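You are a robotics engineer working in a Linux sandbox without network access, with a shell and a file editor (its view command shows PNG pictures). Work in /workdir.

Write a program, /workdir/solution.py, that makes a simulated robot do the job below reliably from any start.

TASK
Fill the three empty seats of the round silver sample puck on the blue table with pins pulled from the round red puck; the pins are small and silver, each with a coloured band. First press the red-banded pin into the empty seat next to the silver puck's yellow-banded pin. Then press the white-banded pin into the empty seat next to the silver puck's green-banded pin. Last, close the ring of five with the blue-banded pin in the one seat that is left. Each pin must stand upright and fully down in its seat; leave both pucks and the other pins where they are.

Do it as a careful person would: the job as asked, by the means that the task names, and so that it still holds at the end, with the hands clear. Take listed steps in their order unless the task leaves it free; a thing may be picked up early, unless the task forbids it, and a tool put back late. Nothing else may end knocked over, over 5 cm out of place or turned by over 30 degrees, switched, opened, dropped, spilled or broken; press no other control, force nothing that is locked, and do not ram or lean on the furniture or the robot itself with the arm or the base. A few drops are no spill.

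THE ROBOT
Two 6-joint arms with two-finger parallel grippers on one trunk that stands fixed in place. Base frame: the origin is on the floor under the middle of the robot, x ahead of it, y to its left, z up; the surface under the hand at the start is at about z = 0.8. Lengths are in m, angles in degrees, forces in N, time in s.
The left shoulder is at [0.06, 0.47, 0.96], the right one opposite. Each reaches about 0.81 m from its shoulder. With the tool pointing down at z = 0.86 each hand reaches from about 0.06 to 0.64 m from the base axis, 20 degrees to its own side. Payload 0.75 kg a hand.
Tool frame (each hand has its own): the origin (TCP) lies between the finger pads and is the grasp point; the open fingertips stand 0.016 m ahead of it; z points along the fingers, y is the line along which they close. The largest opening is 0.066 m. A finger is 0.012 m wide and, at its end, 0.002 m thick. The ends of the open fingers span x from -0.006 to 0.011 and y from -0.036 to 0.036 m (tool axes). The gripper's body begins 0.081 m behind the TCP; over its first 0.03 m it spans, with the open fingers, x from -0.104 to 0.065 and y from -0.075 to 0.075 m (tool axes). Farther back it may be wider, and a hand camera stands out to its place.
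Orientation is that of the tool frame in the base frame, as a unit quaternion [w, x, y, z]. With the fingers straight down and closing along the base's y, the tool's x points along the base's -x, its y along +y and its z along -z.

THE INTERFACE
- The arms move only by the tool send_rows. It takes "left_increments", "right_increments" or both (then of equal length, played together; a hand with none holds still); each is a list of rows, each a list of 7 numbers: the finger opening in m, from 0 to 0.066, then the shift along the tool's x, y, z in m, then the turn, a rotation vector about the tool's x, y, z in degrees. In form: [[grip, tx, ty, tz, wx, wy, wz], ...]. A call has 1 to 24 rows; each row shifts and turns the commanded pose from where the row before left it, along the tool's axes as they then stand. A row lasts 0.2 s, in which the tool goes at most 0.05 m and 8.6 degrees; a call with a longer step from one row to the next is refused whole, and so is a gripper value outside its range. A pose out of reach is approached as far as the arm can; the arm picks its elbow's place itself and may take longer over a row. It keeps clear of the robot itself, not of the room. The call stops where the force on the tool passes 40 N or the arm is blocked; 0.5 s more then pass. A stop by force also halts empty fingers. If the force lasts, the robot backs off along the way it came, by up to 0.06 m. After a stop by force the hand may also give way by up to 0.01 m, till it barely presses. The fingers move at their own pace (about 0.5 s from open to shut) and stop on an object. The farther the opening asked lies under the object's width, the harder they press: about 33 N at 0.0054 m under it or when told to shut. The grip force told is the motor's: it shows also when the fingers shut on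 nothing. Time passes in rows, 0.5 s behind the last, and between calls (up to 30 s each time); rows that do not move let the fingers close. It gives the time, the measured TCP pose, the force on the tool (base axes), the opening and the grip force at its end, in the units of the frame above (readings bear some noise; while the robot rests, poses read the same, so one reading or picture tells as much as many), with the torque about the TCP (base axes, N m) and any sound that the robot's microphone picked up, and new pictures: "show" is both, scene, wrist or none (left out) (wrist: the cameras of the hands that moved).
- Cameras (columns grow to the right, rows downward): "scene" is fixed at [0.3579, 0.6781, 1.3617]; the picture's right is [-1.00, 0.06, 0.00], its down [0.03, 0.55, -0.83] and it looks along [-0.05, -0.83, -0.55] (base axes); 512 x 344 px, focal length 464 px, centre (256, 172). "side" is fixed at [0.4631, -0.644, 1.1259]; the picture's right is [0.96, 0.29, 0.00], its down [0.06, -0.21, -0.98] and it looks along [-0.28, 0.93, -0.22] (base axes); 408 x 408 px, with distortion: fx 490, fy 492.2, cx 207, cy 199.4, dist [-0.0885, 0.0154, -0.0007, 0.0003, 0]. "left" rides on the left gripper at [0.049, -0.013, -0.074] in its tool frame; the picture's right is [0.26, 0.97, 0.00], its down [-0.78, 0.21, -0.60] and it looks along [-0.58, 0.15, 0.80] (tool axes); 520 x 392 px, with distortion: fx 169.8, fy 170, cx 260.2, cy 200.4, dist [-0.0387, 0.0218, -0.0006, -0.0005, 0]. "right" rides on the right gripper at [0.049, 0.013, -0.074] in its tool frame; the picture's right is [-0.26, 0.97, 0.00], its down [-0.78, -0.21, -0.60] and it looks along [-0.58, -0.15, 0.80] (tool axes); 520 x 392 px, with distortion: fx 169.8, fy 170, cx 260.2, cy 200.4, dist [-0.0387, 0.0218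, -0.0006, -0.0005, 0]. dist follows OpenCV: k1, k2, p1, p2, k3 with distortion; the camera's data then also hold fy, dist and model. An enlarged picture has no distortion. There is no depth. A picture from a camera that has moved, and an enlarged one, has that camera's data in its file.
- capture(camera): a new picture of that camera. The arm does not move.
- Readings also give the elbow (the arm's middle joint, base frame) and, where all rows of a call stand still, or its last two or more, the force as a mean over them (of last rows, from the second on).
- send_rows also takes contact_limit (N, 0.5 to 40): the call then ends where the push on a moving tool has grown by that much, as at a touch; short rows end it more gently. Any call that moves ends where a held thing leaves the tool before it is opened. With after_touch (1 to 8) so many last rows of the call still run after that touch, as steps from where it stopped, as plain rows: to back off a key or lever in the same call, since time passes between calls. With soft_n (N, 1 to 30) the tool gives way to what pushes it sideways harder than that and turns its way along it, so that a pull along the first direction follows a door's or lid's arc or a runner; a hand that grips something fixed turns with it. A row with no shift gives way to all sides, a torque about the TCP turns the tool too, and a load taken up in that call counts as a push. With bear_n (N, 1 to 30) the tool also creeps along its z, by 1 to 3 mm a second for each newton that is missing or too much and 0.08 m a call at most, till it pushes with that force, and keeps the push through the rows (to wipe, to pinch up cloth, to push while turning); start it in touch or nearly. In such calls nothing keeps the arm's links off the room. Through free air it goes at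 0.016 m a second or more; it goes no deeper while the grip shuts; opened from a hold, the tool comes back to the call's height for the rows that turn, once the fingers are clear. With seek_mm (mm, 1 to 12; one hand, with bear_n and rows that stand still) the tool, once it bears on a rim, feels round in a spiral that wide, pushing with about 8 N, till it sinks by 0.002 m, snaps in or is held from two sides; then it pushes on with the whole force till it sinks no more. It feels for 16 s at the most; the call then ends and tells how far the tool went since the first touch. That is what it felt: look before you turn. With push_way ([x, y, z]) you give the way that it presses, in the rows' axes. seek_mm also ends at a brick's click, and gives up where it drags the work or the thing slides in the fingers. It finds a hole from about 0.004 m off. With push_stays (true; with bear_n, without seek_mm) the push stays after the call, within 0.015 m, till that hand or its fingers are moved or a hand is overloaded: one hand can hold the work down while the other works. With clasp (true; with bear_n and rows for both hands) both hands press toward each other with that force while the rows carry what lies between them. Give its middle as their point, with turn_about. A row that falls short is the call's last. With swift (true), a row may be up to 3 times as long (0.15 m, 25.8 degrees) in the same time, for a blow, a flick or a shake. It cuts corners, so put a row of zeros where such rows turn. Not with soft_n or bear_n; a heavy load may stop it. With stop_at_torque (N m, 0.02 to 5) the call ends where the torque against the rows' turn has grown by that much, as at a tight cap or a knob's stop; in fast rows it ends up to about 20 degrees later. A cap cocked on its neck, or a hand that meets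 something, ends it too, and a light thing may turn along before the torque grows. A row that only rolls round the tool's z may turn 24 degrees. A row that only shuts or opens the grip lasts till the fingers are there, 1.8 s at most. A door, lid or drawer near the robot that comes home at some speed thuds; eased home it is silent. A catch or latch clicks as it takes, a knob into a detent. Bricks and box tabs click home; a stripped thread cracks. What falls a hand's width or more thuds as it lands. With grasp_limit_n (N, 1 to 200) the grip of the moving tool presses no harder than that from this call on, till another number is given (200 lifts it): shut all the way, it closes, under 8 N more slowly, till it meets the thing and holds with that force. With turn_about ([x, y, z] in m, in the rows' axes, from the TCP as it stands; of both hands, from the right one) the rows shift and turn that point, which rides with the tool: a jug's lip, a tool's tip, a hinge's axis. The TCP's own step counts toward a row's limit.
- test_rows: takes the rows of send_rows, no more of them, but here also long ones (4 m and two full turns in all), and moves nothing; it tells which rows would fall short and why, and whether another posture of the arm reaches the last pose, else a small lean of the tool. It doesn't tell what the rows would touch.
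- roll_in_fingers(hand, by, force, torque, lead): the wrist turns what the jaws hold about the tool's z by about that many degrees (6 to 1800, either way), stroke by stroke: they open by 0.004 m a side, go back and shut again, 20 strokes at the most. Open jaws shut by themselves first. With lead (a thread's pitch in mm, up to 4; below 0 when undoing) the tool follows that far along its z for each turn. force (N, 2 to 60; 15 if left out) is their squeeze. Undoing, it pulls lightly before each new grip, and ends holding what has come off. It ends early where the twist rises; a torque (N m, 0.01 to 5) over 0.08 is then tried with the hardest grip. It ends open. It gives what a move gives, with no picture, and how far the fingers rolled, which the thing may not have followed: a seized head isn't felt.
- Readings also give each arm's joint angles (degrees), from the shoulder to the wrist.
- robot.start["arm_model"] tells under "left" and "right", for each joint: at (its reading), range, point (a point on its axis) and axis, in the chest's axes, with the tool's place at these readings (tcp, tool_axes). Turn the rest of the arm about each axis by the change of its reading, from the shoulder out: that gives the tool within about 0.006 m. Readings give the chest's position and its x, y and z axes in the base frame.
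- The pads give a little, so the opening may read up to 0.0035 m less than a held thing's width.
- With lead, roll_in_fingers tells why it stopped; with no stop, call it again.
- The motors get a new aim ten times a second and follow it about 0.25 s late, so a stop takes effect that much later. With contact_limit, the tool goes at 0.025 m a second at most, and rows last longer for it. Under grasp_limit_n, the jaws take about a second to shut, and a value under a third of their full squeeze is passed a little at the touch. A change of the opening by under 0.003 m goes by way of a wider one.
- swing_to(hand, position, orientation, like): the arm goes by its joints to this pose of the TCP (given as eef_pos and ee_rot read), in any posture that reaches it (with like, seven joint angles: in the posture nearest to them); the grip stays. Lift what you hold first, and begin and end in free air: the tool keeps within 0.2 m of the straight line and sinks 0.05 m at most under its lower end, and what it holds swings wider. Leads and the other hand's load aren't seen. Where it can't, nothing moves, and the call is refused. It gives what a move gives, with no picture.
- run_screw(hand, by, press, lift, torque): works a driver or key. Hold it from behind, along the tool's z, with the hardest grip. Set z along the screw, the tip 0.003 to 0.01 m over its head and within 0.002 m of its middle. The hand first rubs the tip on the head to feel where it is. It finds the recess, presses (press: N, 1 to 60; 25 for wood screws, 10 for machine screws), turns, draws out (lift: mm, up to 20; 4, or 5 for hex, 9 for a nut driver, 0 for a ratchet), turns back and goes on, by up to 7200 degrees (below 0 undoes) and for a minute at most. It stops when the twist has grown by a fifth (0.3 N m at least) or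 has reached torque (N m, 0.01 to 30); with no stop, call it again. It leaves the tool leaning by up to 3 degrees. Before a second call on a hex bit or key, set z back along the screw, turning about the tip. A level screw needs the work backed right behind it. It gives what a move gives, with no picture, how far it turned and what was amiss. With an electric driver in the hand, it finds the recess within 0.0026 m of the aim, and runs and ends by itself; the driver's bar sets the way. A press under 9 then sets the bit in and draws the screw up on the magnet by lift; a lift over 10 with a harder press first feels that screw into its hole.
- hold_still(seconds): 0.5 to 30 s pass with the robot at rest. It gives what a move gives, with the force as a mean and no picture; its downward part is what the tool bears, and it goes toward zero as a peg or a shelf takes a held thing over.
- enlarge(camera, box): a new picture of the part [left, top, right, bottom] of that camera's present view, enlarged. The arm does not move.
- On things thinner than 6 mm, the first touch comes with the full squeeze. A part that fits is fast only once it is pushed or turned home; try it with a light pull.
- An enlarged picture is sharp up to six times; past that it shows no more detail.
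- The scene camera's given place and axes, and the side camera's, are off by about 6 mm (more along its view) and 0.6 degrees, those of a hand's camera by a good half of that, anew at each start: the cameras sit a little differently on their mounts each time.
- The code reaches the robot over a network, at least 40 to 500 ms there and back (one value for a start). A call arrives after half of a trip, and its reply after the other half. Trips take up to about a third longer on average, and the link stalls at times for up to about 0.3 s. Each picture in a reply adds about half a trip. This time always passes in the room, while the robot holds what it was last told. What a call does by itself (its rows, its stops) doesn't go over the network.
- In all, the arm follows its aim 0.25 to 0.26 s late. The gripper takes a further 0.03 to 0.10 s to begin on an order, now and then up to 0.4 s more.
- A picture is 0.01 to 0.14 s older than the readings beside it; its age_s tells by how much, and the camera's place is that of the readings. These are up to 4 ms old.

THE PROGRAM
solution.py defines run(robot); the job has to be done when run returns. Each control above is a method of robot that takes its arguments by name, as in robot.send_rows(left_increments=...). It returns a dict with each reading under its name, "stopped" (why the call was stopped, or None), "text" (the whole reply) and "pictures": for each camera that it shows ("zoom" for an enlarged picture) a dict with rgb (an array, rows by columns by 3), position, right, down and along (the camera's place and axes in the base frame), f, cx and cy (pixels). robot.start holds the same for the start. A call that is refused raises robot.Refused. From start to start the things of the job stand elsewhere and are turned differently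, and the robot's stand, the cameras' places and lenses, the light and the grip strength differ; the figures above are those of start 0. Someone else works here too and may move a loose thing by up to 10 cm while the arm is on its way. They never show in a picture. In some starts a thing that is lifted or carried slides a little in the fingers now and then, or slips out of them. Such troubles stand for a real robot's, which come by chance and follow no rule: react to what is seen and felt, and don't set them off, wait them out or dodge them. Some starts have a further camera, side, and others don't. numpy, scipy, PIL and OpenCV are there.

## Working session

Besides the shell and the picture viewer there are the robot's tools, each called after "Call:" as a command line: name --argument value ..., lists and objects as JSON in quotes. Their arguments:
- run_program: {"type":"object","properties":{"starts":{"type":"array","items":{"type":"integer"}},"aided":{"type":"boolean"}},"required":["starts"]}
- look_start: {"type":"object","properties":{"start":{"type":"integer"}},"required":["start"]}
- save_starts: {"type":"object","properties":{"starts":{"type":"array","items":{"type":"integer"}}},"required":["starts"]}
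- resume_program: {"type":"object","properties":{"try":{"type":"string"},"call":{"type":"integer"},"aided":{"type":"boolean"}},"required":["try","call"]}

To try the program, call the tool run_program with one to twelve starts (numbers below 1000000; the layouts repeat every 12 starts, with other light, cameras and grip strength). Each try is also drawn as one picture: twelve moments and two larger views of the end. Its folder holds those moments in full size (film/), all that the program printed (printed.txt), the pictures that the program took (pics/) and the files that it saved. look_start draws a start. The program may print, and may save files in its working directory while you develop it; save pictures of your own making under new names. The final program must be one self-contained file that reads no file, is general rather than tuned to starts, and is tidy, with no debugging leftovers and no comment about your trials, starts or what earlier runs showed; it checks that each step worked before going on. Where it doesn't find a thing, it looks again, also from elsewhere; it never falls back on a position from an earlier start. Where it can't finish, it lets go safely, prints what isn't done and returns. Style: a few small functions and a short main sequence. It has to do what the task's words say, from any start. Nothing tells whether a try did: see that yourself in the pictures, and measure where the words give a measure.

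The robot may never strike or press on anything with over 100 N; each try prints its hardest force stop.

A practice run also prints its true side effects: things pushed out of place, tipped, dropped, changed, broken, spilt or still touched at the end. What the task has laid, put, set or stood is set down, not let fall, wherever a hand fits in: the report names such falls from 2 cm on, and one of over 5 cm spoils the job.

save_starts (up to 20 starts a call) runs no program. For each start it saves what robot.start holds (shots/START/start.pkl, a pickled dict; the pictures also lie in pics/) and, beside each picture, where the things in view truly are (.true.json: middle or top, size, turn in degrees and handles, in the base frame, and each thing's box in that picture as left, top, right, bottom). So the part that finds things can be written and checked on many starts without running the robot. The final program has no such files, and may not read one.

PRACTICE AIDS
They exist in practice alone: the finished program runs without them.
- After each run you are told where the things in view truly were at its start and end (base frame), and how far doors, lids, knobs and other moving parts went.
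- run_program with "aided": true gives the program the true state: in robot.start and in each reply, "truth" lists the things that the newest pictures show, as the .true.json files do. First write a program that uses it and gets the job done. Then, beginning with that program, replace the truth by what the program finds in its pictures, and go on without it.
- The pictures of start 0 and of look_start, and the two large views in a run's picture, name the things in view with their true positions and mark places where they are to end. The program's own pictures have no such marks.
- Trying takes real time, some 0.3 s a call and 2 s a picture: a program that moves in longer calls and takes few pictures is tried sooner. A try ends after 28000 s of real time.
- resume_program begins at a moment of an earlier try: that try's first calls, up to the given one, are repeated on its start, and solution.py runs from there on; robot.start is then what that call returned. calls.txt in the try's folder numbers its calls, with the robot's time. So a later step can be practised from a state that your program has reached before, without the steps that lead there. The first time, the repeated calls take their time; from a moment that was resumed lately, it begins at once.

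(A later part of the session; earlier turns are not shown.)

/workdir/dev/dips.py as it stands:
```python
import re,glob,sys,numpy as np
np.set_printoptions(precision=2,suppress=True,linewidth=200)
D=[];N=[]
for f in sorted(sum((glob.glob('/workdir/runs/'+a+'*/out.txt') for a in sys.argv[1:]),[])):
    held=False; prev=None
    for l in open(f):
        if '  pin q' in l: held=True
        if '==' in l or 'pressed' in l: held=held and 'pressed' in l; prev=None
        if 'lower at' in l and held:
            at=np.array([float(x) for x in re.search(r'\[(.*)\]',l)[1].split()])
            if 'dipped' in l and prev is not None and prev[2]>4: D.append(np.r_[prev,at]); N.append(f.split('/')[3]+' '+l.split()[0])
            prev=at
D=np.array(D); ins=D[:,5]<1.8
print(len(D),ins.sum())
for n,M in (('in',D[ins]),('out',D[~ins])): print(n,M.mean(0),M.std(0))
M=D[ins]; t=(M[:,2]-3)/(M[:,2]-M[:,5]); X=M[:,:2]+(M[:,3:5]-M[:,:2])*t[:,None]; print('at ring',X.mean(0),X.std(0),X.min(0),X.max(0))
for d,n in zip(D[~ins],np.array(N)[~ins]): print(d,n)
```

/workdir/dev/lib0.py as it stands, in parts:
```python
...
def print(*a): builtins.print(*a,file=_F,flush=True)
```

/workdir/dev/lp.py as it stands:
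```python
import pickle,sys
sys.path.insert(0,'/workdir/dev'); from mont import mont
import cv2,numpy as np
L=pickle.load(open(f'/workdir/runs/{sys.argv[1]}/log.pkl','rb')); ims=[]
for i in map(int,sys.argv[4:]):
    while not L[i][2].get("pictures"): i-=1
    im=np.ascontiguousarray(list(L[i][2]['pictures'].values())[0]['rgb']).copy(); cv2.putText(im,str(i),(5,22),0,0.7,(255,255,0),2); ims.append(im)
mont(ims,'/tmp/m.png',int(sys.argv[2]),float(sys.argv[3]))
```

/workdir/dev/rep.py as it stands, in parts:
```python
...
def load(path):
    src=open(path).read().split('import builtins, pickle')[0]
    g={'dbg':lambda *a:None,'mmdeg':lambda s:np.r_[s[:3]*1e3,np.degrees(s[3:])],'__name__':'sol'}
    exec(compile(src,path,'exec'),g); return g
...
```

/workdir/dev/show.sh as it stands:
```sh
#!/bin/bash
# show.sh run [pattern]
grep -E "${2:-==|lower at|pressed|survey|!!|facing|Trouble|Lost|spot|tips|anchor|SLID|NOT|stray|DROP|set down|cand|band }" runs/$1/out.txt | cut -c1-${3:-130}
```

```bash
cd /workdir; python3 dev/judge.py 029; python3 dev/dips.py 029; dev/show.sh 029_start73 '.' 170 | grep -v "dq " | tail -90
```

```text
029_start72 OK   drift 1mm/2 4mm/1 calls 189 picks 3 press 7 stray 0 anch 7 slid 0 unexp 0 notfound 0 stops 0 | minq pin 0.42 puck 0.53
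029_start73 FAIL[True, np.False_, np.False_] drift 1mm/1 1mm/0 calls 213 picks 2 press 7 stray 0 anch 8 slid 3 unexp 3 notfound 0 stops 1 | minq pin 0.00 puck 0.48 Lost the pin does not go into its seat Lost the pin is not in the fingers Trouble the white-banded pin is not found standing
029_start74 OK   drift 1mm/2 1mm/1 calls 155 picks 3 press 3 stray 0 anch 3 slid 2 unexp 0 notfound 0 stops 0 | minq pin 0.48 puck 0.50
029_start75 OK   drift 2mm/4 2mm/0 calls 163 picks 3 press 3 stray 0 anch 3 slid 0 unexp 0 notfound 0 stops 0 | minq pin 0.45 puck 0.57
029_start76 OK   drift 6mm/10 1mm/2 calls 149 picks 3 press 3 stray 0 anch 3 slid 1 unexp 0 notfound 0 stops 0 | minq pin 0.48 puck 0.54
029_start77 OK   drift 4mm/7 1mm/0 calls 155 picks 3 press 3 stray 0 anch 3 slid 0 unexp 0 notfound 0 stops 0 | minq pin 0.34 puck 0.48
029_start78 OK   drift 1mm/2 1mm/0 calls 147 picks 3 press 3 stray 0 anch 3 slid 0 unexp 0 notfound 0 stops 0 | minq pin 0.46 puck 0.53
029_start79 OK   drift 2mm/1 3mm/0 calls 175 picks 3 press 3 stray 0 anch 3 slid 0 unexp 0 notfound 2 stops 0 | minq pin 0.39 puck 0.15
029_start80 OK   drift 1mm/1 4mm/1 calls 207 picks 3 press 10 stray 0 anch 10 slid 0 unexp 0 notfound 0 stops 0 | minq pin 0.45 puck 0.52
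029_start81 OK   drift 1mm/0 0mm/0 calls 147 picks 3 press 3 stray 0 anch 3 slid 1 unexp 0 notfound 0 stops 0 | minq pin 0.44 puck 0.56
029_start82 OK   drift 3mm/1 2mm/0 calls 161 picks 3 press 3 stray 0 anch 3 slid 0 unexp 0 notfound 0 stops 0 | minq pin 0.48 puck 0.55
029_start83 OK   drift 3mm/2 1mm/0 calls 147 picks 3 press 3 stray 0 anch 3 slid 2 unexp 0 notfound 0 stops 0 | minq pin 0.40 puck 0.51
46 23
in [ 1.11 -0.06  5.92  0.42  0.03  0.15] [0.37 0.31 0.88 0.51 0.52 0.33]
out [ 0.68 -0.09  6.    0.06 -0.28  2.8 ] [0.4  0.37 0.86 0.47 0.45 0.29]
at ring [ 0.77 -0.02] [0.34 0.37] [ 0.33 -0.7 ] [1.39 0.75]
[ 0.08 -0.1   5.05 -0.38 -0.31  2.59] 029_start72 49
[ 1.52 -0.19  7.34  0.18 -0.4   2.48] 029_start72 63
[ 0.49  0.32  5.01 -0.15  0.31  2.66] 029_start72 69
[ 0.36 -0.35  5.58 -0.16 -0.47  2.78] 029_start72 75
[1.08 0.44 5.8  0.05 0.8  2.63] 029_start72 83
[ 0.51 -0.26  4.53  0.54  0.06  2.62] 029_start72 177
[ 0.55  0.38  6.09 -0.24 -0.27  3.18] 029_start73 107
[ 0.48 -0.9   6.01 -0.8  -0.99  2.66] 029_start73 117
[ 0.94  0.02  7.11  0.45 -0.33  2.61] 029_start73 127
[ 0.76  0.39  5.85 -0.71 -0.06  2.81] 029_start73 147
[1.06 0.42 7.28 0.46 0.07 2.66] 029_start74 91
[ 0.49  0.25  5.29 -0.14  0.09  3.52] 029_start75 53
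[ 0.23  0.15  6.75 -0.13 -0.31  3.01] 029_start75 101
[ 1.04 -0.2   7.54  0.55 -0.4   2.54] 029_start76 89
[ 0.23 -0.02  5.52  1.01  0.36  2.88] 029_start79 108
[ 0.41 -0.77  5.53  0.66 -0.54  2.54] 029_start79 163
[ 0.64 -0.03  5.27  0.27 -0.23  2.63] 029_start80 47
[ 0.08  0.03  5.09 -0.68 -0.35  3.59] 029_start80 61
[ 1.45 -0.33  7.54  0.13 -0.66  3.08] 029_start80 67
[ 0.43 -0.33  5.95  0.27 -1.26  2.81] 029_start80 87
[ 0.96 -0.48  5.39 -0.38 -0.79  2.72] 029_start80 129
[ 1.17  0.08  6.49 -0.07 -0.01  2.7 ] 029_start80 135
[ 0.63 -0.65  5.88  0.68 -0.73  2.61] 029_start82 99
158     colour silver puck 1.02 1.02
158     fit silver puck q 0.66 [ 0.35 -0.2  -0.71  0.04 -0.91  0.98]
159     fit silver puck q 0.63 [-0.13  0.31 -1.1   0.08  0.02  0.09]
159     seat 0 green q 0.60 [18.62 55.57 26.38] [-0.05  0.1   0.05  3.51  6.56]
159     seat 1 yellow q 0.51 [88.56 65.25 12.  ] [ 0.12 -0.09 -0.01 -1.94 -2.7 ]
159     seat 2 red q 0.55 [127.79  40.88  33.94] [ 0.51 -0.05  0.04 -1.34 -2.27]
159     seat 3 None q 0.07 [245.44 245.22 246.  ] [-0.82 -0.73  0.02 -1.93 -4.  ]
159     seat 4 None q 0.05 [251.02 252.05 253.05] [-0.83 -0.22  0.05  4.99  7.45]
159   survey silver puck ['green', 'yellow', 'red', None, None] rim 0.1 [561.69  42.42 823.8 ] lean 3.2 ok
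159   facing cost 0.2 clr 9.0 el 52 w 49 sw 0
161     colour red puck 2.36 3.08
161     fit red puck q 0.72 [-0.06 -0.12  0.01  0.7  -0.52  0.72]
162     fit red puck q 0.68 [-0.32  0.2  -0.91 -0.06  0.05 -0.09]
162     seat 0 blue q 0.62 [26.68 35.   74.7 ] [-0.11  0.13  0.07  4.75  5.73]
162     seat 1 green q 0.63 [25.03 64.4  31.15] [ 0.07 -0.02  0.02 -0.25 -0.07]
162     seat 2 yellow q 0.69 [148.91 109.12  12.67] [ 0.11 -0.08  0.05 -0.59 -0.24]
162     seat 3 None q 0.09 [254.99 141.99 124.99] [ -1.65   0.78   1.58 -28.37  -2.49]
162     seat 4 None q 0.04 [254.84 159.91 144.5 ] [-1.26 -0.33  0.01 -4.05 -5.78]
162   survey red puck ['blue', 'green', 'yellow', None, None] rim 0.1 [478.07 -54.02 824.41] lean 3.2 UNEXPECTED
162   facing cost 0.0 clr 9.0 el 57 w 44 sw 0
164     colour red puck 2.33 3.24
164     fit red puck q 0.71 [-0.24  0.21  0.23  0.48  0.11 -0.05]
165     fit red puck q 0.66 [ 0.21  0.15 -0.49 -0.04 -0.03  0.04]
165     seat 0 blue q 0.65 [37.1  35.41 69.61] [-0.01  0.06  0.   -0.2   0.22]
165     seat 1 green q 0.57 [29.   56.88 28.25] [-0.15  0.11  0.07  5.09  6.73]
165     seat 2 yellow q 0.65 [110.1   80.54  15.49] [ 0.15 -0.18 -0.03 -0.52 -0.41]
165     seat 3 None q 0.06 [254.36 116.72 101.31] [-0.89  0.06  0.05 -6.42 -6.05]
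165     seat 4 None q 0.07 [254.88 151.05 136.12] [-1.55  0.74 -0.08 -4.91 -8.92]
165   survey red puck ['blue', 'green', 'yellow', None, None] rim 0.1 [479.97 -55.58 826.36] lean 3.4 UNEXPECTED
165   facing cost 0.0 clr 9.0 el 56 w 44 sw 0
167     colour red puck 2.63 3.05
167     fit red puck q 0.67 [-0.07 -0.12 -0.23 -0.1   0.39 -0.71]
168     fit red puck q 0.62 [ 0.03  0.61 -0.63  0.13 -0.   -0.09]
168     seat 0 blue q 0.66 [25.62 35.   73.95] [ 0.12 -0.06  0.04 -0.17 -0.54]
168     seat 1 green q 0.60 [24.18 63.   29.84] [ 0.09 -0.1   0.08 -3.75 -4.62]
168     seat 2 yellow q 0.70 [149.62 110.29  10.56] [ 0.13  0.03  0.04 -0.16 -0.23]
168     seat 3 None q 0.07 [241.72  94.31  79.  ] [ 0.53  0.91 -0.09  0.6   1.83]
168     seat 4 None q 0.06 [247.38  99.56  84.56] [-1.17 -0.28  0.   -4.76 -5.47]
168   survey red puck ['blue', 'green', 'yellow', None, None] rim 0.2 [477.62 -52.56 823.04] lean 3.2 UNEXPECTED
168   facing cost 0.0 clr 9.0 el 78 w 44 sw 0
170     candidates [513.93  15.03 803.53] 0.09 [467.14 112.97 799.61] 0.09 [461.76 130.13 798.86] 0.06 [483.71   1.59 804.93] 0.05 [545.91  83.77 799.25] 0.05
171     fit white-banded pin q 0.00 [0. 0. 0. 0. 0. 0.]
172     fit white-banded pin q 0.05 [ 0.31  0.18  0.02 -0.13 -0.05  0.01]
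173     fit white-banded pin q 0.05 [ 0.55  0.73 -0.09  0.01 -0.07  0.  ]
174     fit white-banded pin q 0.04 [-6.71 -4.06  2.15  0.1  -0.03 -0.  ]
175     fit white-banded pin q 0.08 [ 5.3  -8.92  7.37  0.01  0.01 -0.  ]
175   facing cost 0.0 clr 9.0 el 56 w 47 sw 0
177     candidates [469.2  -46.04 827.13] 0.18 [562.82  52.98 819.84] 0.16 [572.06  39.53 820.32] 0.10 [595.14   0.8  799.72] 0.09 [499.77 -27.68 803.43] 0.09
178     fit white-banded pin q 0.64 [-1.27  6.01  1.69 -0.25  0.41 -0.01]
178     band [125.44  93.44  23.44] [ 0.05  1.11 -1.01 -1.18 -0.75]
179     fit white-banded pin q 0.51 [ 7.5   9.17  0.78  0.92 -0.15 -0.01]
179     band [92.28 76.04 26.47] [ 0.01  0.85 -0.73 -0.86 -0.46]
180     fit white-banded pin q 0.63 [ 5.28 -0.75  0.2   0.04 -0.19  0.01]
180     band [19.78 41.67 23.99] [-0.65 -0.4   0.46 -0.53 -0.07]
181     fit white-banded pin q 0.00 [0. 0. 0. 0. 0. 0.]
182     fit white-banded pin q 0.09 [ -3.71 -10.93  11.28   0.34   0.15  -0.01]
182   facing cost 0.0 clr 9.0 el 56 w 47 sw 0
184     candidates [559.07  53.6  821.96] 0.16 [597.57 -35.08 803.56] 0.10 [599.65  -4.04 801.92] 0.09 [567.85  35.24 822.69] 0.08 [554.2   36.26 822.96] 0.08
185     fit white-banded pin q 0.54 [14.18  6.72  1.31  0.59 -0.32  0.01]
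185     band [112.36  85.57  25.  ] [ 0.05  0.99 -0.91 -1.06 -0.62]
186     fit white-banded pin q 0.00 [0. 0. 0. 0. 0. 0.]
187     fit white-banded pin q 0.00 [0. 0. 0. 0. 0. 0.]
188     fit white-banded pin q 0.59 [12.47  1.6   1.65  0.06 -0.5   0.03]
188     band [27.19 61.23 32.28] [-0.75 -0.43  0.52 -0.63 -0.14]
189     fit white-banded pin q 0.18 [ 8.92 15.34  0.84  0.   -0.02 -0.  ]
189   facing cost 0.0 clr 9.0 el 55 w 47 sw 0
191     candidates [515.79 -83.5  803.86] 0.29 [477.13 -45.61 824.86] 0.11 [ 485.5  -100.73  805.46] 0.10 [532.89 -81.94 803.38] 0.10 [506.12 -10.16 800.33] 0.10
192     fit white-banded pin q 0.00 [0. 0. 0. 0. 0. 0.]
193     fit white-banded pin q 0.65 [-10.87   7.51   2.09  -0.3    0.1    0.  ]
193     band [122.64  88.64  12.79] [ 0.01  1.5  -1.27 -1.5  -1.1 ]
194     fit white-banded pin q 0.00 [0. 0. 0. 0. 0. 0.]
195     fit white-banded pin q 0.00 [0. 0. 0. 0. 0. 0.]
196     fit white-banded pin q 0.06 [-1.49  1.96 -1.75  0.02 -0.13  0.01]
196   facing cost 0.0 clr 9.0 el 56 w 47 sw 0
198     candidates [552.25  45.38 823.91] 0.14 [500.34  14.17 804.7 ] 0.10 [581.11  -9.38 804.  ] 0.09 [612.93   8.58 802.33] 0.08 [608.2   -1.18 802.95] 0.08
199     fit white-banded pin q 0.52 [-1.41 14.49  1.95  0.21 -0.47  0.02]
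199     band [100.25  28.86  24.98] [ 0.95 -0.04 -1.38 -1.38 -0.58]
200     fit white-banded pin q 0.12 [ 1.09  0.46 -1.29 -0.07  0.27 -0.01]
201     fit white-banded pin q 0.00 [0. 0. 0. 0. 0. 0.]
202     fit white-banded pin q 0.00 [0. 0. 0. 0. 0. 0.]
203     fit white-banded pin q 0.11 [ 6.64 11.07 -0.57 -0.09  0.02  0.  ]
203   facing cost 0.0 clr 9.0 el 54 w 47 sw 0
205     candidates [521.02 -79.8  802.18] 0.14 [ 517.33 -115.36  804.09] 0.11 [504.09  -8.97 798.94] 0.09 [477.56 -55.46 823.99] 0.09 [ 495.45 -108.87  804.27] 0.08
206     fit white-banded pin q 0.00 [0. 0. 0. 0. 0. 0.]
207     fit white-banded pin q 0.00 [0. 0. 0. 0. 0. 0.]
208     fit white-banded pin q 0.08 [-0.71  0.56 -0.93 -0.03 -0.03  0.  ]
209     fit white-banded pin q 0.49 [14.91  0.98  5.48 -0.42 -0.37  0.03]
209     band [63.81 28.05 25.75] [ 0.61 -0.03 -0.89 -0.89 -0.23]
210     fit white-banded pin q 0.00 [0. 0. 0. 0. 0. 0.]
210 Trouble the white-banded pin is not found standing
```

```bash
cd /workdir; dev/show.sh 029_start73 '.' 190 | grep -v "dq " | awk '$1>=72 && $1<=158' | grep -v "seat \|colour"; python3 dev/dips.py 019 02[0-8]
```

```text
 73     fit red puck q 0.50 [-0.1   0.11  0.04  0.05 -0.01 -0.02]
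 73   lower at [ 0.19 -0.47  1.98] miss 0.27 dipped
 75     fit red puck q 0.51 [-0.04 -0.2   0.01 -0.06  0.02 -0.01]
 75   lower at [ 0.46 -0.67  2.4 ] miss 0.33 dipped
 75   lower at [ 0.46 -0.67  2.4 ] miss 0.33 
 77     fit red puck q 0.51 [-0.11  0.18 -0.05  0.01 -0.01  0.01]
 77   lower at [ 0.25 -0.12  1.84] miss 0.16 
 79     fit red puck q 0.50 [ 0.23  0.03  0.12 -0.03 -0.04  0.05]
 79   lower at [-0.01  0.69  1.13] miss 0.88 dipped
 81     fit red puck q 0.52 [ 0.2  -0.    0.25 -0.03  0.04 -0.04]
 81   lower at [ 0.08  0.44 -0.08] miss 0.44 dipped
 83     pin q 0.54 0.54  [-0.72  0.38  0.59  0.2  -1.84] corner at [0.2  0.03 2.34] lean 3.3 gap 0.0092
 83     anchor 1.20
 86     pin q 0.57 0.57  [ 0.01  0.04 -0.01  0.31  0.03] corner at [0.18 0.   2.35] lean 3.3 gap 0.0092
 86   facing cost 0.0 clr 9.0 el 65 w 36 sw 0
 89     fit silver puck q 0.69 [ 0.28 -0.21 -0.67  0.07 -1.   -0.15]
 91     pin q 0.58 0.57  [-0.    0.02 -0.04 -0.31 -0.18] corner at [ 0.2  -0.03  2.39] lean 3.4 gap 0.0092
 91     fit silver puck q 0.63 [ 0.36 -0.32  0.25 -0.04 -0.06 -0.07]
 91   survey silver puck ['green', 'yellow', 'red', None, None] rim 0.1 [562.65  41.94 824.16] lean 3.4 ok
 91   facing cost 0.0 clr 9.0 el 55 w 36 sw 0
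 94     pin q 0.54 0.53  [ 0.    0.   -0.01 -0.1   0.29] corner at [ 0.18 -0.03  2.4 ] lean 3.2 gap 0.0092
 94     fit silver puck q 0.69 [-1.72  0.44 -1.42 -0.07 -0.09 -0.2 ]
 94   coarse [ 2.97  1.11 34.02 -0.    0.31  0.3 ]
 97     pin q 0.55 0.55  [ 0.01 -0.01 -0.03 -0.07  0.08] corner at [ 0.17 -0.03  2.43] lean 3.1 gap 0.0092
 97     fit silver puck q 0.65 [ 0.76  0.98 -0.03  0.21  0.28  0.06]
 97   coarse [-0.67 -0.12 22.74  0.02 -0.14 -0.01]
 97   lower at [ 0.03 -0.12 22.74] miss 3.87 
 99     pin q 0.51 0.52  [ 0.01 -0.01 -0.    0.35  0.14] corner at [0.16 0.   2.43] lean 2.9 gap 0.0092
 99     fit silver puck q 0.63 [ 0.08  0.22 -0.24  0.04  0.06  0.05]
 99   lower at [ 2.71 -1.36 15.03] miss 0.71 
101     pin q 0.44 0.45  [-0.    0.02 -0.01 -0.05  0.12] corner at [ 0.15 -0.02  2.44] lean 2.8 gap 0.0092
101     fit silver puck q 0.63 [0.16 0.15 0.08 0.04 0.03 0.03]
101   lower at [ 1.32 -1.03 12.32] miss 0.83 
103     pin q 0.50 0.50  [ 0.02 -0.01  0.02 -0.03  0.14] corner at [ 0.13 -0.01  2.43] lean 2.7 gap 0.0092
103     fit silver puck q 0.61 [0.42 0.51 0.05 0.04 0.   0.13]
103   lower at [-0.12 -1.75  6.22] miss 1.80 
105     pin q 0.48 0.48  [ 0.01  0.01 -0.01  0.02  0.02] corner at [ 0.12 -0.02  2.43] lean 2.6 gap 0.0092
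105     fit silver puck q 0.60 [-0.28 -0.19  0.09  0.04 -0.    0.07]
105   lower at [0.55 0.38 6.09] miss 0.64 
107     pin q 0.51 0.51  [ 0.02  0.01  0.01  0.01 -0.01] corner at [ 0.11 -0.03  2.42] lean 2.7 gap 0.0092
107     fit silver puck q 0.61 [-0.18 -0.19  0.01 -0.09  0.02 -0.04]
107   lower at [-0.24 -0.27  3.18] miss 0.49 dipped
109     pin q 0.48 0.48  [-0.   -0.02 -0.01  0.12 -0.04] corner at [ 0.11 -0.    2.43] lean 2.7 gap 0.0092
109     fit silver puck q 0.61 [ 0.27  0.19 -0.03 -0.02 -0.04 -0.08]
109   lower at [ 0.18 -1.23  3.14] miss 1.18 dipped
109   pressed [ 0.18 -1.23  3.14] rim 2.82 3.47
109     anchor 0.63
109   lower at [ 0.69 -1.14  2.79] miss 1.25 
111     pin q 0.52 0.52  [ 0.    0.01 -0.01  0.17  0.17] corner at [ 0.1  -0.    2.45] lean 2.5 gap 0.0092
111     fit silver puck q 0.62 [-0.24 -0.3  -0.09 -0.03 -0.01 -0.03]
111   lower at [1.92 0.53 9.56] miss 1.03 
113     pin q 0.45 0.46  [ 0.02  0.03  0.02 -0.11  0.35] corner at [ 0.07 -0.03  2.43] lean 2.2 gap 0.0092
113     fit silver puck q 0.60 [ 0.47  0.53 -0.05  0.04  0.03  0.11]
113   lower at [-0.81 -1.33  2.64] miss 1.59 
115     pin q 0.46 0.48  [0.   0.01 0.01 0.06 0.41] corner at [ 0.05 -0.04  2.42] lean 1.8 gap 0.0092
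115     fit silver puck q 0.61 [-0.21 -0.2   0.1   0.04 -0.02 -0.06]
115   lower at [ 0.48 -0.9   6.01] miss 0.76 
117     pin q 0.48 0.48  [-0.01  0.01 -0.02 -0.02  0.19] corner at [ 0.05 -0.05  2.44] lean 1.6 gap 0.0092
117     fit silver puck q 0.60 [-0.07  0.02 -0.14 -0.03 -0.05 -0.02]
117   lower at [-0.8  -0.99  2.66] miss 1.32 dipped
119     pin q 0.49 0.51  [-0.01  0.01 -0.01  0.17  0.37] corner at [ 0.05 -0.05  2.45] lean 1.3 gap 0.0092
119     fit silver puck q 0.59 [ 0.07 -0.01 -0.1   0.01  0.07  0.07]
119   pressed [-0.49 -1.07  2.63] rim 2.39 2.87
119     anchor -0.18
119   lower at [-0.64 -1.1   2.73] miss 1.31 
121     pin q 0.50 0.52  [-0.    0.02 -0.    0.12  0.52] corner at [ 0.02 -0.07  2.45] lean 0.8 gap 0.0092
121     fit silver puck q 0.59 [-0.24  0.05 -0.11  0.01  0.02 -0.05]
121   lower at [-0.35 -0.06  4.43] miss 0.82 
123     pin q 0.50 0.50  [-0.02  0.02 -0.03  0.08  0.18] corner at [ 0.03 -0.08  2.48] lean 0.8 gap 0.0092
123     fit silver puck q 0.61 [-0.17 -0.2  -0.01  0.   -0.01  0.07]
123   lower at [0.9  0.04 9.  ] miss 0.64 
125     pin q 0.49 0.49  [-0.01  0.01 -0.    0.2   0.3 ] corner at [ 0.03 -0.08  2.49] lean 0.8 gap 0.0092
125     fit silver puck q 0.61 [ 0.31 -0.02  0.12  0.01 -0.05 -0.05]
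125   lower at [0.94 0.02 7.11] miss 0.29 
127     pin q 0.49 0.48  [-0.    0.02 -0.01 -0.07  0.17] corner at [ 0.03 -0.1   2.5 ] lean 0.7 gap 0.0092
127     fit silver puck q 0.61 [-0.03  0.43  0.01 -0.04 -0.02 -0.05]
127   lower at [ 0.45 -0.33  2.61] miss 0.47 dipped
129     pin q 0.47 0.47  [ 0.01  0.01  0.01 -0.12  0.28] corner at [-0.   -0.12  2.5 ] lean 0.6 gap 0.0092
129     fit silver puck q 0.60 [-0.2   0.05  0.05  0.01 -0.03 -0.09]
129   pressed [ 1.06 -0.69  2.56] rim 2.43 2.69
129     anchor -0.42
129   lower at [ 0.72 -0.76  2.79] miss 0.94 
131     pin q 0.50 0.50  [-0.02 -0.01 -0.03  0.06  0.12] corner at [ 0.01 -0.11  2.53] lean 0.7 gap 0.0092
131     fit silver puck q 0.60 [-0.09 -0.28  0.03 -0.06  0.07  0.02]
131   lower at [-0.01  0.28  6.02] miss 0.94 
133     pin q 0.48 0.48  [ 0.    0.01  0.   -0.24  0.22] corner at [ 0.   -0.14  2.52] lean 0.7 gap 0.0092
133     fit silver puck q 0.59 [ 0.12  0.39 -0.11  0.03  0.01  0.07]
133   lower at [-0.21 -0.91  2.79] miss 0.94 
135     pin q 0.49 0.50  [ 0.   -0.03 -0.02  0.19  0.1 ] corner at [-0.   -0.1   2.54] lean 0.9 gap 0.0092
135     fit silver puck q 0.58 [-0.21 -0.27  0.04 -0.   -0.01  0.02]
135   lower at [ 0.23 -0.56  3.71] miss 0.48 
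137     pin q 0.50 0.50  [-0.   -0.    0.   -0.04  0.15] corner at [-0.01 -0.1   2.54] lean 1.0 gap 0.0092
137     fit silver puck q 0.60 [ 0.04 -0.13  0.12 -0.05 -0.06 -0.09]
137   lower at [-0.34 -0.5   3.45] miss 0.74 dipped
137   pressed [-0.34 -0.5   3.45] rim 3.38 3.52
137     anchor 0.70
137   lower at [ 0.24 -0.38  3.06] miss 0.34 
139     pin q 0.49 0.49  [-0.   -0.   -0.01 -0.11 -0.03] corner at [-0.   -0.1   2.55] lean 0.9 gap 0.0092
139     fit silver puck q 0.59 [0.02 0.18 0.17 0.04 0.02 0.01]
139   lower at [-0.16 -0.1   3.66] miss 0.47 
141     pin q 0.54 0.54  [ 0.01 -0.01  0.    0.24  0.15] corner at [-0.01 -0.08  2.55] lean 1.2 gap 0.0092
141     fit silver puck q 0.59 [ 0.02  0.23 -0.12  0.02 -0.01 -0.02]
141   lower at [ 0.03 -0.39  2.36] miss 0.38 dipped
143     pin q 0.47 0.46  [-0.    0.   -0.01 -0.27  0.04] corner at [-0.01 -0.09  2.56] lean 1.1 gap 0.0092
143     fit silver puck q 0.60 [ 0.01 -0.09 -0.03 -0.01 -0.01 -0.04]
143   pressed [-0.39 -0.46  2.38] rim 2.29 2.46
143     anchor -0.72
143   lower at [-0.97 -0.58  2.78] miss 1.23 
145     pin q 0.49 0.49  [-0.01 -0.   -0.01  0.01  0.07] corner at [-0.01 -0.09  2.57] lean 1.1 gap 0.0092
145     fit silver puck q 0.60 [-0.26 -0.14 -0.39  0.01  0.04  0.02]
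145   lower at [0.76 0.39 5.85] miss 0.59 
147     pin q 0.49 0.49  [ 0.01  0.01  0.01 -0.09  0.13] corner at [-0.03 -0.1   2.56] lean 1.2 gap 0.0092
147     fit silver puck q 0.59 [ 0.19  0.05  0.4  -0.03 -0.01  0.07]
147   lower at [-0.71 -0.06  2.81] miss 0.83 dipped
149     pin q 0.51 0.51  [ 0.    0.   -0.   -0.15  0.01] corner at [-0.03 -0.11  2.56] lean 1.2 gap 0.0092
149     fit silver puck q 0.59 [-0.04 -0.03 -0.11  0.   -0.03 -0.07]
149   pressed [-0.38  0.33  2.76] rim 2.69 2.83
149     anchor -0.23
149 Lost the pin does not go into its seat
149   facing cost 0.0 clr 9.0 el 65 w 36 sw 0
152     fit silver puck q 0.68 [-0.17 -0.12  0.01 -0.19  0.25 -0.04]
154     pin q 0.59 0.59 SLID [-0.11 -0.02 -1.61 -0.09  0.33] corner at [ 0.05 -0.1   4.17] lean 1.5 gap 0.0092
154     fit silver puck q 0.63 [-0.25  0.18 -0.7   0.09  0.01  0.01]
154   survey silver puck ['green', 'yellow', 'red', None, None] rim 0.1 [561.95  42.81 823.48] lean 3.4 ok
154   facing cost 0.0 clr 9.0 el 55 w 36 sw 0
155    !! send_rows stopped in row 8 (left hand): the held thing left the tool; the commanded pose is now the measured one ['time: 295.6', "left joints allow a turn about the tool's z of: [1
156 Lost the pin is not in the fingers
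156   facing cost 0.0 clr 9.0 el 55 w 48 sw 0
158     fit silver puck q 0.66 [ 0.35 -0.2  -0.71  0.04 -0.91  0.98]
204 93
in [0.76 0.05 5.62 0.07 0.07 0.47] [0.44 0.37 0.83 0.5  0.46 0.79]
out [ 0.7  -0.04  5.6   0.34 -0.27  3.2 ] [0.49 0.36 1.15 0.77 0.42 0.87]
at ring [0.41 0.06] [0.38 0.33] [-0.43 -0.78] [1.68 0.89]
[ 2.11 -0.44  8.46  1.21 -1.11  2.61] 019_start31 86
[1.57 0.33 6.75 1.2  0.81 3.16] 019_start34 53
[ 0.82 -0.14  5.46  0.75 -0.97  2.47] 019_start37 46
[ 0.81 -0.1   7.54  0.84 -0.69  2.46] 019_start37 89
[ 0.98 -1.1   6.5   0.57 -1.83  2.83] 019_start37 136
[ 0.17  0.32  7.72 -1.55  0.16  2.86] 019_start39 44
[1.51 0.22 5.75 1.79 0.15 3.08] 019_start40 142
[ 1.17 -0.36  5.32  1.1  -0.57  3.03] 019_start41 93
[ 2.02 -0.4   8.31  3.09 -0.74  3.38] 019_start42 48
[ 1.42 -0.19  6.45  1.48 -0.32  3.25] 019_start42 56
[ 1.13 -0.33  7.32  1.01 -0.67  2.67] 019_start43 52
[ 1.57 -0.19  7.    1.85 -0.4   2.94] 019_start44 50
[ 0.31 -0.08  5.53  0.73 -0.65  3.12] 019_start44 105
[0.19 0.4  5.15 0.63 0.65 3.64] 022_start48 270
[ 1.03 -0.08  5.07  1.55 -0.23  3.54] 023_start48 251
[0.53 0.45 4.03 0.43 0.01 3.28] 023_start48 255
[1.04 0.38 4.52 2.32 0.63 3.68] 023_start48 302
[1.43 0.03 4.45 1.71 0.02 3.72] 023_start48 306
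[1.84 0.25 6.62 1.28 0.05 3.68] 023_start48 310
[0.57 0.68 5.98 1.03 0.38 3.24] 024_start55 175
[ 0.46  0.25  5.22  1.2  -0.05  3.17] 024_start55 181
[ 0.35 -0.18  5.36  0.38  0.03  2.52] 024_start55 185
[ 0.43  0.49  4.93 -0.12 -0.33  1.96] 024_start55 380
[ 0.37 -0.02  5.78 -0.35 -0.24  1.87] 024_start55 398
[ 0.18 -0.33  5.67 -0.52 -0.57  1.84] 024_start55 410
[ 0.87  0.36  4.56 -0.06  0.25  2.01] 024_start55 447
[1.17 0.32 5.5  0.59 0.09 2.82] 024_start55 453
[ 0.88  0.52  5.66 -0.24 -0.01  2.19] 024_start55 465
[ 1.08  0.33  7.16 -0.43 -0.3   1.99] 024_start55 484
[1.38 0.45 7.48 0.01 0.13 1.89] 024_start55 490
[1.24 0.28 5.36 0.22 0.26 1.82] 024_start55 496
[ 0.44  0.01  5.08 -0.22  0.06  1.86] 024_start55 510
[0.28 0.38 5.79 0.16 0.35 2.12] 024_start55 518
[ 0.89 -0.09  5.38 -0.14 -0.19  1.98] 024_start55 537
[ 0.07  0.49  5.33 -0.73  0.29  1.81] 024_start55 549
[0.66 0.08 6.27 0.08 0.28 1.92] 024_start55 555
[ 1.19  0.19  6.47 -0.21  0.47  1.81] 024_start55 561
[ 0.71  0.36  6.26 -0.17  0.36  1.83] 024_start55 567
[ 0.65  0.61  6.06 -0.31  0.19  1.97] 024_start55 588
[ 1.    0.27  6.59 -0.19  0.15  1.8 ] 024_start55 594
[ 1.56  0.43  7.17 -0.22  0.26  1.82] 024_start55 612
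[ 0.6   0.48  6.7  -0.49  0.22  1.93] 024_start55 618
[ 0.85  0.56  6.32  0.64 -0.14  3.94] 024_start55 637
[ 0.55 -0.32  6.55 -0.95 -0.27  1.91] 024_start55 645
[ 0.71 -0.2   4.86  0.44 -0.71  4.24] 024_start55 655
[ 0.44 -0.71  4.24  1.   -0.69  4.23] 024_start55 657
[ 0.49 -0.07  5.01  0.24 -0.39  4.07] 024_start55 661
[ 0.24 -0.39  4.07 -0.01 -0.54  3.97] 024_start55 663
[ 1.16 -0.44  6.79  0.29 -0.37  4.01] 024_start55 667
[ 0.29 -0.37  4.01  0.42 -0.39  4.29] 024_start55 669
[ 0.57 -0.03  4.93  0.37 -0.22  4.43] 024_start55 673
[ 0.37 -0.22  4.43  0.4  -0.54  4.01] 024_start55 675
[ 0.4  -0.54  4.01  0.76 -0.43  4.12] 024_start55 677
[ 0.22 -0.15  4.77  0.39 -0.24  4.24] 024_start55 694
[ 0.39 -0.24  4.24  0.81 -0.46  4.24] 024_start55 696
[ 1.13  0.29  6.84  0.78 -0.42  4.41] 024_start55 700
[ 0.78 -0.42  4.41  1.03 -0.85  4.24] 024_start55 702
[ 0.41  0.06  7.63 -1.1  -0.25  2.46] 024_start55 706
[ 0.48  0.2   5.86  0.47 -0.14  4.05] 024_start55 714
[ 0.47 -0.14  4.05  0.52 -0.26  3.89] 024_start55 716
[ 0.83 -0.11  6.2   0.36 -0.22  4.11] 024_start55 720
[ 0.36 -0.22  4.11  0.37 -0.46  3.85] 024_start55 722
[ 0.84  0.06  6.77 -0.93 -0.48  3.65] 024_start55 726
[ 0.29 -0.33  5.16 -0.1  -0.38  3.79] 024_start55 730
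[-0.29  0.08  4.52 -0.69 -0.18  3.56] 024_start55 736
[ 1.08  0.52  6.77 -0.16  0.14  4.02] 024_start55 740
[-0.16  0.14  4.02 -0.31 -0.3   3.64] 024_start55 742
[ 0.6   0.19  7.13  0.25 -0.21  3.99] 024_start55 759
[ 1.33 -0.15  7.31  1.22 -0.44  4.24] 024_start55 765
[ 0.24 -0.04  4.77  0.2  -0.44  4.06] 024_start55 769
[ 0.2  -0.44  4.06  0.53 -0.65  4.05] 024_start55 771
[ 1.19 -0.28  5.35  1.07 -0.49  4.13] 024_start55 775
[ 0.92  0.13  7.22  0.38 -0.21  4.05] 024_start55 779
[ 0.38 -0.21  4.05  0.88 -0.69  4.11] 024_start55 781
[ 0.    0.31  5.21  0.05 -0.5   4.01] 024_start55 787
[ 0.05 -0.5   4.01  0.65 -0.69  4.1 ] 024_start55 789
[ 1.32 -0.1   6.87  0.86 -0.6   4.1 ] 024_start55 795
[ 1.05 -0.05  5.45  0.89 -0.43  4.14] 024_start55 799
[ 0.89 -0.43  4.14  1.11 -0.88  4.27] 024_start55 801
[ 1.08 -0.57  5.49  0.71 -0.54  4.15] 024_start55 811
[ 0.71 -0.54  4.15  0.86 -0.54  4.15] 024_start55 813
[-0.12  0.27  4.99 -0.04 -0.04  4.02] 024_start55 830
[-0.04 -0.04  4.02  0.46 -0.35  4.05] 024_start55 832
[ 1.05 -0.27  5.15  0.48 -0.43  4.09] 024_start55 836
[ 0.48 -0.43  4.09  0.74 -0.54  4.04] 024_start55 838
[ 0.53  0.08  4.66  0.69 -0.3   4.  ] 024_start55 842
[ 1.06  0.25  7.94  0.06 -0.12  4.05] 024_start55 848
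[ 0.06 -0.12  4.05  0.22 -0.55  3.93] 024_start55 850
[ 0.39  0.34  5.09 -0.07 -0.07  3.91] 024_start55 854
[ 0.25 -0.33  4.82 -1.47 -0.18  2.39] 024_start55 860
[ 1.05 -0.35  6.85 -0.5  -0.48  2.94] 024_start55 879
[ 0.32 -0.01  5.93 -0.91 -0.29  2.04] 024_start55 885
[ 1.27 -0.09  7.1  -0.59 -0.53  1.95] 024_start55 891
[ 0.59 -0.31  5.86 -1.81 -0.35  1.9 ] 024_start55 903
[ 0.89 -0.25  4.6  -0.27 -0.23  1.82] 024_start55 909
[ 0.14 -0.59  4.03  0.4  -0.88  2.95] 025_start56 44
[ 1.16  0.18  7.73  0.18 -0.35  4.45] 025_start56 48
[ 0.18 -0.35  4.45  0.85 -0.79  3.39] 025_start56 50
[ 0.43 -0.55  5.45  0.2  -1.05  2.93] 025_start56 60
[ 1.08 -0.64  6.99  0.92 -0.75  3.6 ] 025_start56 64
[ 0.17  0.35  5.69 -0.08  0.35  2.54] 025_start56 109
[ 0.29 -0.42  4.25 -0.05 -0.86  2.84] 025_start56 169
[ 0.64 -0.82  6.38 -0.2  -1.17  2.99] 026_start61 129
[ 0.66 -0.56  5.21  0.4   0.    3.63] 026_start61 351
[0.82 0.5  5.89 0.33 0.19 2.49] 027_start55 235
[-0.19  0.17  4.59 -1.11  0.66  2.94] 027_start55 333
[-0.07 -0.44  5.41 -0.26 -0.44  2.37] 027_start63 127
[ 0.46 -0.03  5.57  0.13 -0.17  2.07] 027_start63 297
[ 1.18  0.54  5.64  1.08 -0.06  2.88] 028_start65 45
[ 0.9  -0.21  4.09  1.29  0.05  2.95] 028_start66 107
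[1.02 0.39 5.25 0.92 0.19 2.95] 028_start66 117
```

```bash
cd /workdir; python3 - <<'E'
import pickle
L=pickle.load(open('runs/029_start73/log.pkl','rb'))
for i in (107,109,119,129,137,143,149,154,158):
    r=L[i][2]; print(i,L[i][0])
    for t in r.get('truth',[]):
        if 'white' in t['name'] or 'silver' in t['name']: print('   ',{k:v for k,v in t.items() if k not in('box',)})
E
python3 dev/lp.py 029_start73 3 0.9 83 107 119 129 143 149 154 158 159
```

```text
107 enlarge
    {'name': 'seat of the silver sample puck', 'top': [0.559, 0.055, 0.822], 'size': [0.014, 0.014], 'yaw': -23.0}
    {'name': 'white sample pin', 'centre': [0.566, 0.017, 0.834], 'size': [0.012, 0.012, 0.018], 'yaw': -99.0, 'tilt': 2, 'foot_top_z': [0.825, 0.844]}
    {'name': 'seat of the silver sample puck', 'top': [0.568, 0.016, 0.822], 'size': [0.014, 0.014], 'yaw': -23.0}
    {'name': 'seat of the silver sample puck', 'top': [0.549, 0.032, 0.822], 'size': [0.014, 0.014], 'yaw': -23.0}
    {'name': 'silver sample puck', 'centre': [0.57, 0.037, 0.812], 'size': [0.067, 0.067, 0.025], 'yaw': -23.0, 'tilt': 0, 'foot_top_z': [0.8, 0.825]}
109 enlarge
    {'name': 'seat of the silver sample puck', 'top': [0.559, 0.055, 0.822], 'size': [0.014, 0.014], 'yaw': -23.0}
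    {'name': 'white sample pin', 'centre': [0.566, 0.016, 0.834], 'size': [0.012, 0.012, 0.018], 'yaw': -99.0, 'tilt': 2, 'foot_top_z': [0.825, 0.844]}
    {'name': 'seat of the silver sample puck', 'top': [0.568, 0.016, 0.822], 'size': [0.014, 0.014], 'yaw': -23.0}
    {'name': 'seat of the silver sample puck', 'top': [0.549, 0.032, 0.822], 'size': [0.014, 0.014], 'yaw': -23.0}
    {'name': 'silver sample puck', 'centre': [0.57, 0.037, 0.812], 'size': [0.067, 0.067, 0.025], 'yaw': -23.0, 'tilt': 0, 'foot_top_z': [0.8, 0.825]}
119 enlarge
    {'name': 'seat of the silver sample puck', 'top': [0.559, 0.055, 0.822], 'size': [0.014, 0.014], 'yaw': -23.0}
    {'name': 'white sample pin', 'centre': [0.565, 0.017, 0.834], 'size': [0.012, 0.012, 0.018], 'yaw': -99.0, 'tilt': 0, 'foot_top_z': [0.825, 0.843]}
    {'name': 'seat of the silver sample puck', 'top': [0.568, 0.016, 0.822], 'size': [0.014, 0.014], 'yaw': -23.0}
    {'name': 'seat of the silver sample puck', 'top': [0.549, 0.032, 0.822], 'size': [0.014, 0.014], 'yaw': -23.0}
    {'name': 'silver sample puck', 'centre': [0.57, 0.037, 0.812], 'size': [0.067, 0.067, 0.025], 'yaw': -23.0, 'tilt': 0, 'foot_top_z': [0.8, 0.825]}
129 enlarge
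    {'name': 'seat of the silver sample puck', 'top': [0.558, 0.055, 0.822], 'size': [0.014, 0.014], 'yaw': -23.0}
    {'name': 'white sample pin', 'centre': [0.566, 0.016, 0.834], 'size': [0.012, 0.012, 0.018], 'yaw': -99.0, 'tilt': 1, 'foot_top_z': [0.825, 0.843]}
    {'name': 'seat of the silver sample puck', 'top': [0.568, 0.016, 0.822], 'size': [0.014, 0.014], 'yaw': -23.0}
    {'name': 'seat of the silver sample puck', 'top': [0.549, 0.033, 0.822], 'size': [0.014, 0.014], 'yaw': -23.0}
    {'name': 'silver sample puck', 'centre': [0.569, 0.037, 0.812], 'size': [0.067, 0.067, 0.025], 'yaw': -23.0, 'tilt': 0, 'foot_top_z': [0.8, 0.825]}
137 enlarge
    {'name': 'seat of the silver sample puck', 'top': [0.558, 0.055, 0.822], 'size': [0.014, 0.014], 'yaw': -23.0}
    {'name': 'white sample pin', 'centre': [0.566, 0.017, 0.835], 'size': [0.012, 0.012, 0.018], 'yaw': -98.0, 'tilt': 1, 'foot_top_z': [0.826, 0.844]}
    {'name': 'seat of the silver sample puck', 'top': [0.568, 0.016, 0.822], 'size': [0.014, 0.014], 'yaw': -23.0}
    {'name': 'seat of the silver sample puck', 'top': [0.549, 0.033, 0.822], 'size': [0.014, 0.014], 'yaw': -23.0}
    {'name': 'silver sample puck', 'centre': [0.569, 0.037, 0.812], 'size': [0.067, 0.067, 0.025], 'yaw': -23.0, 'tilt': 0, 'foot_top_z': [0.8, 0.825]}
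143 enlarge
    {'name': 'seat of the silver sample puck', 'top': [0.558, 0.055, 0.822], 'size': [0.014, 0.014], 'yaw': -23.0}
    {'name': 'white sample pin', 'centre': [0.565, 0.017, 0.834], 'size': [0.012, 0.012, 0.018], 'yaw': -98.0, 'tilt': 1, 'foot_top_z': [0.825, 0.843]}
    {'name': 'seat of the silver sample puck', 'top': [0.567, 0.017, 0.822], 'size': [0.014, 0.014], 'yaw': -23.0}
    {'name': 'seat of the silver sample puck', 'top': [0.549, 0.033, 0.822], 'size': [0.014, 0.014], 'yaw': -23.0}
    {'name': 'silver sample puck', 'centre': [0.569, 0.037, 0.812], 'size': [0.067, 0.067, 0.025], 'yaw': -23.0, 'tilt': 0, 'foot_top_z': [0.8, 0.825]}
149 enlarge
    {'name': 'seat of the silver sample puck', 'top': [0.558, 0.055, 0.822], 'size': [0.014, 0.014], 'yaw': -23.0}
    {'name': 'white sample pin', 'centre': [0.566, 0.018, 0.834], 'size': [0.012, 0.012, 0.018], 'yaw': -98.0, 'tilt': 1, 'foot_top_z': [0.825, 0.843]}
    {'name': 'seat of the silver sample puck', 'top': [0.567, 0.017, 0.822], 'size': [0.014, 0.014], 'yaw': -23.0}
    {'name': 'seat of the silver sample puck', 'top': [0.549, 0.033, 0.822], 'size': [0.014, 0.014], 'yaw': -23.0}
    {'name': 'silver sample puck', 'centre': [0.569, 0.037, 0.812], 'size': [0.067, 0.067, 0.025], 'yaw': -23.0, 'tilt': 0, 'foot_top_z': [0.8, 0.825]}
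154 enlarge
    {'name': 'seat of the silver sample puck', 'top': [0.558, 0.055, 0.822], 'size': [0.014, 0.014], 'yaw': -23.0}
    {'name': 'white sample pin', 'centre': [0.559, 0.049, 0.878], 'size': [0.012, 0.012, 0.018], 'yaw': -100.0, 'tilt': 2, 'foot_top_z': [0.869, 0.888]}
    {'name': 'seat of the silver sample puck', 'top': [0.567, 0.017, 0.822], 'size': [0.014, 0.014], 'yaw': -23.0}
    {'name': 'seat of the silver sample puck', 'top': [0.549, 0.033, 0.822], 'size': [0.014, 0.014], 'yaw': -23.0}
    {'name': 'silver sample puck', 'centre': [0.569, 0.037, 0.812], 'size': [0.067, 0.067, 0.025], 'yaw': -23.0, 'tilt': 0, 'foot_top_z': [0.8, 0.825]}
158 enlarge
    {'name': 'seat of the silver sample puck', 'top': [0.558, 0.055, 0.822], 'size': [0.014, 0.014], 'yaw': -23.0}
    {'name': 'white sample pin', 'centre': [0.57, 0.045, 0.833], 'size': [0.012, 0.012, 0.018], 'yaw': -73.0, 'tilt': 20, 'foot_top_z': [0.822, 0.844]}
    {'name': 'seat of the silver sample puck', 'top': [0.567, 0.017, 0.822], 'size': [0.014, 0.014], 'yaw': -23.0}
    {'name': 'seat of the silver sample puck', 'top': [0.549, 0.033, 0.822], 'size': [0.014, 0.014], 'yaw': -23.0}
    {'name': 'silver sample puck', 'centre': [0.569, 0.037, 0.812], 'size': [0.067, 0.067, 0.025], 'yaw': -23.0, 'tilt': 0, 'foot_top_z': [0.8, 0.825]}
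```

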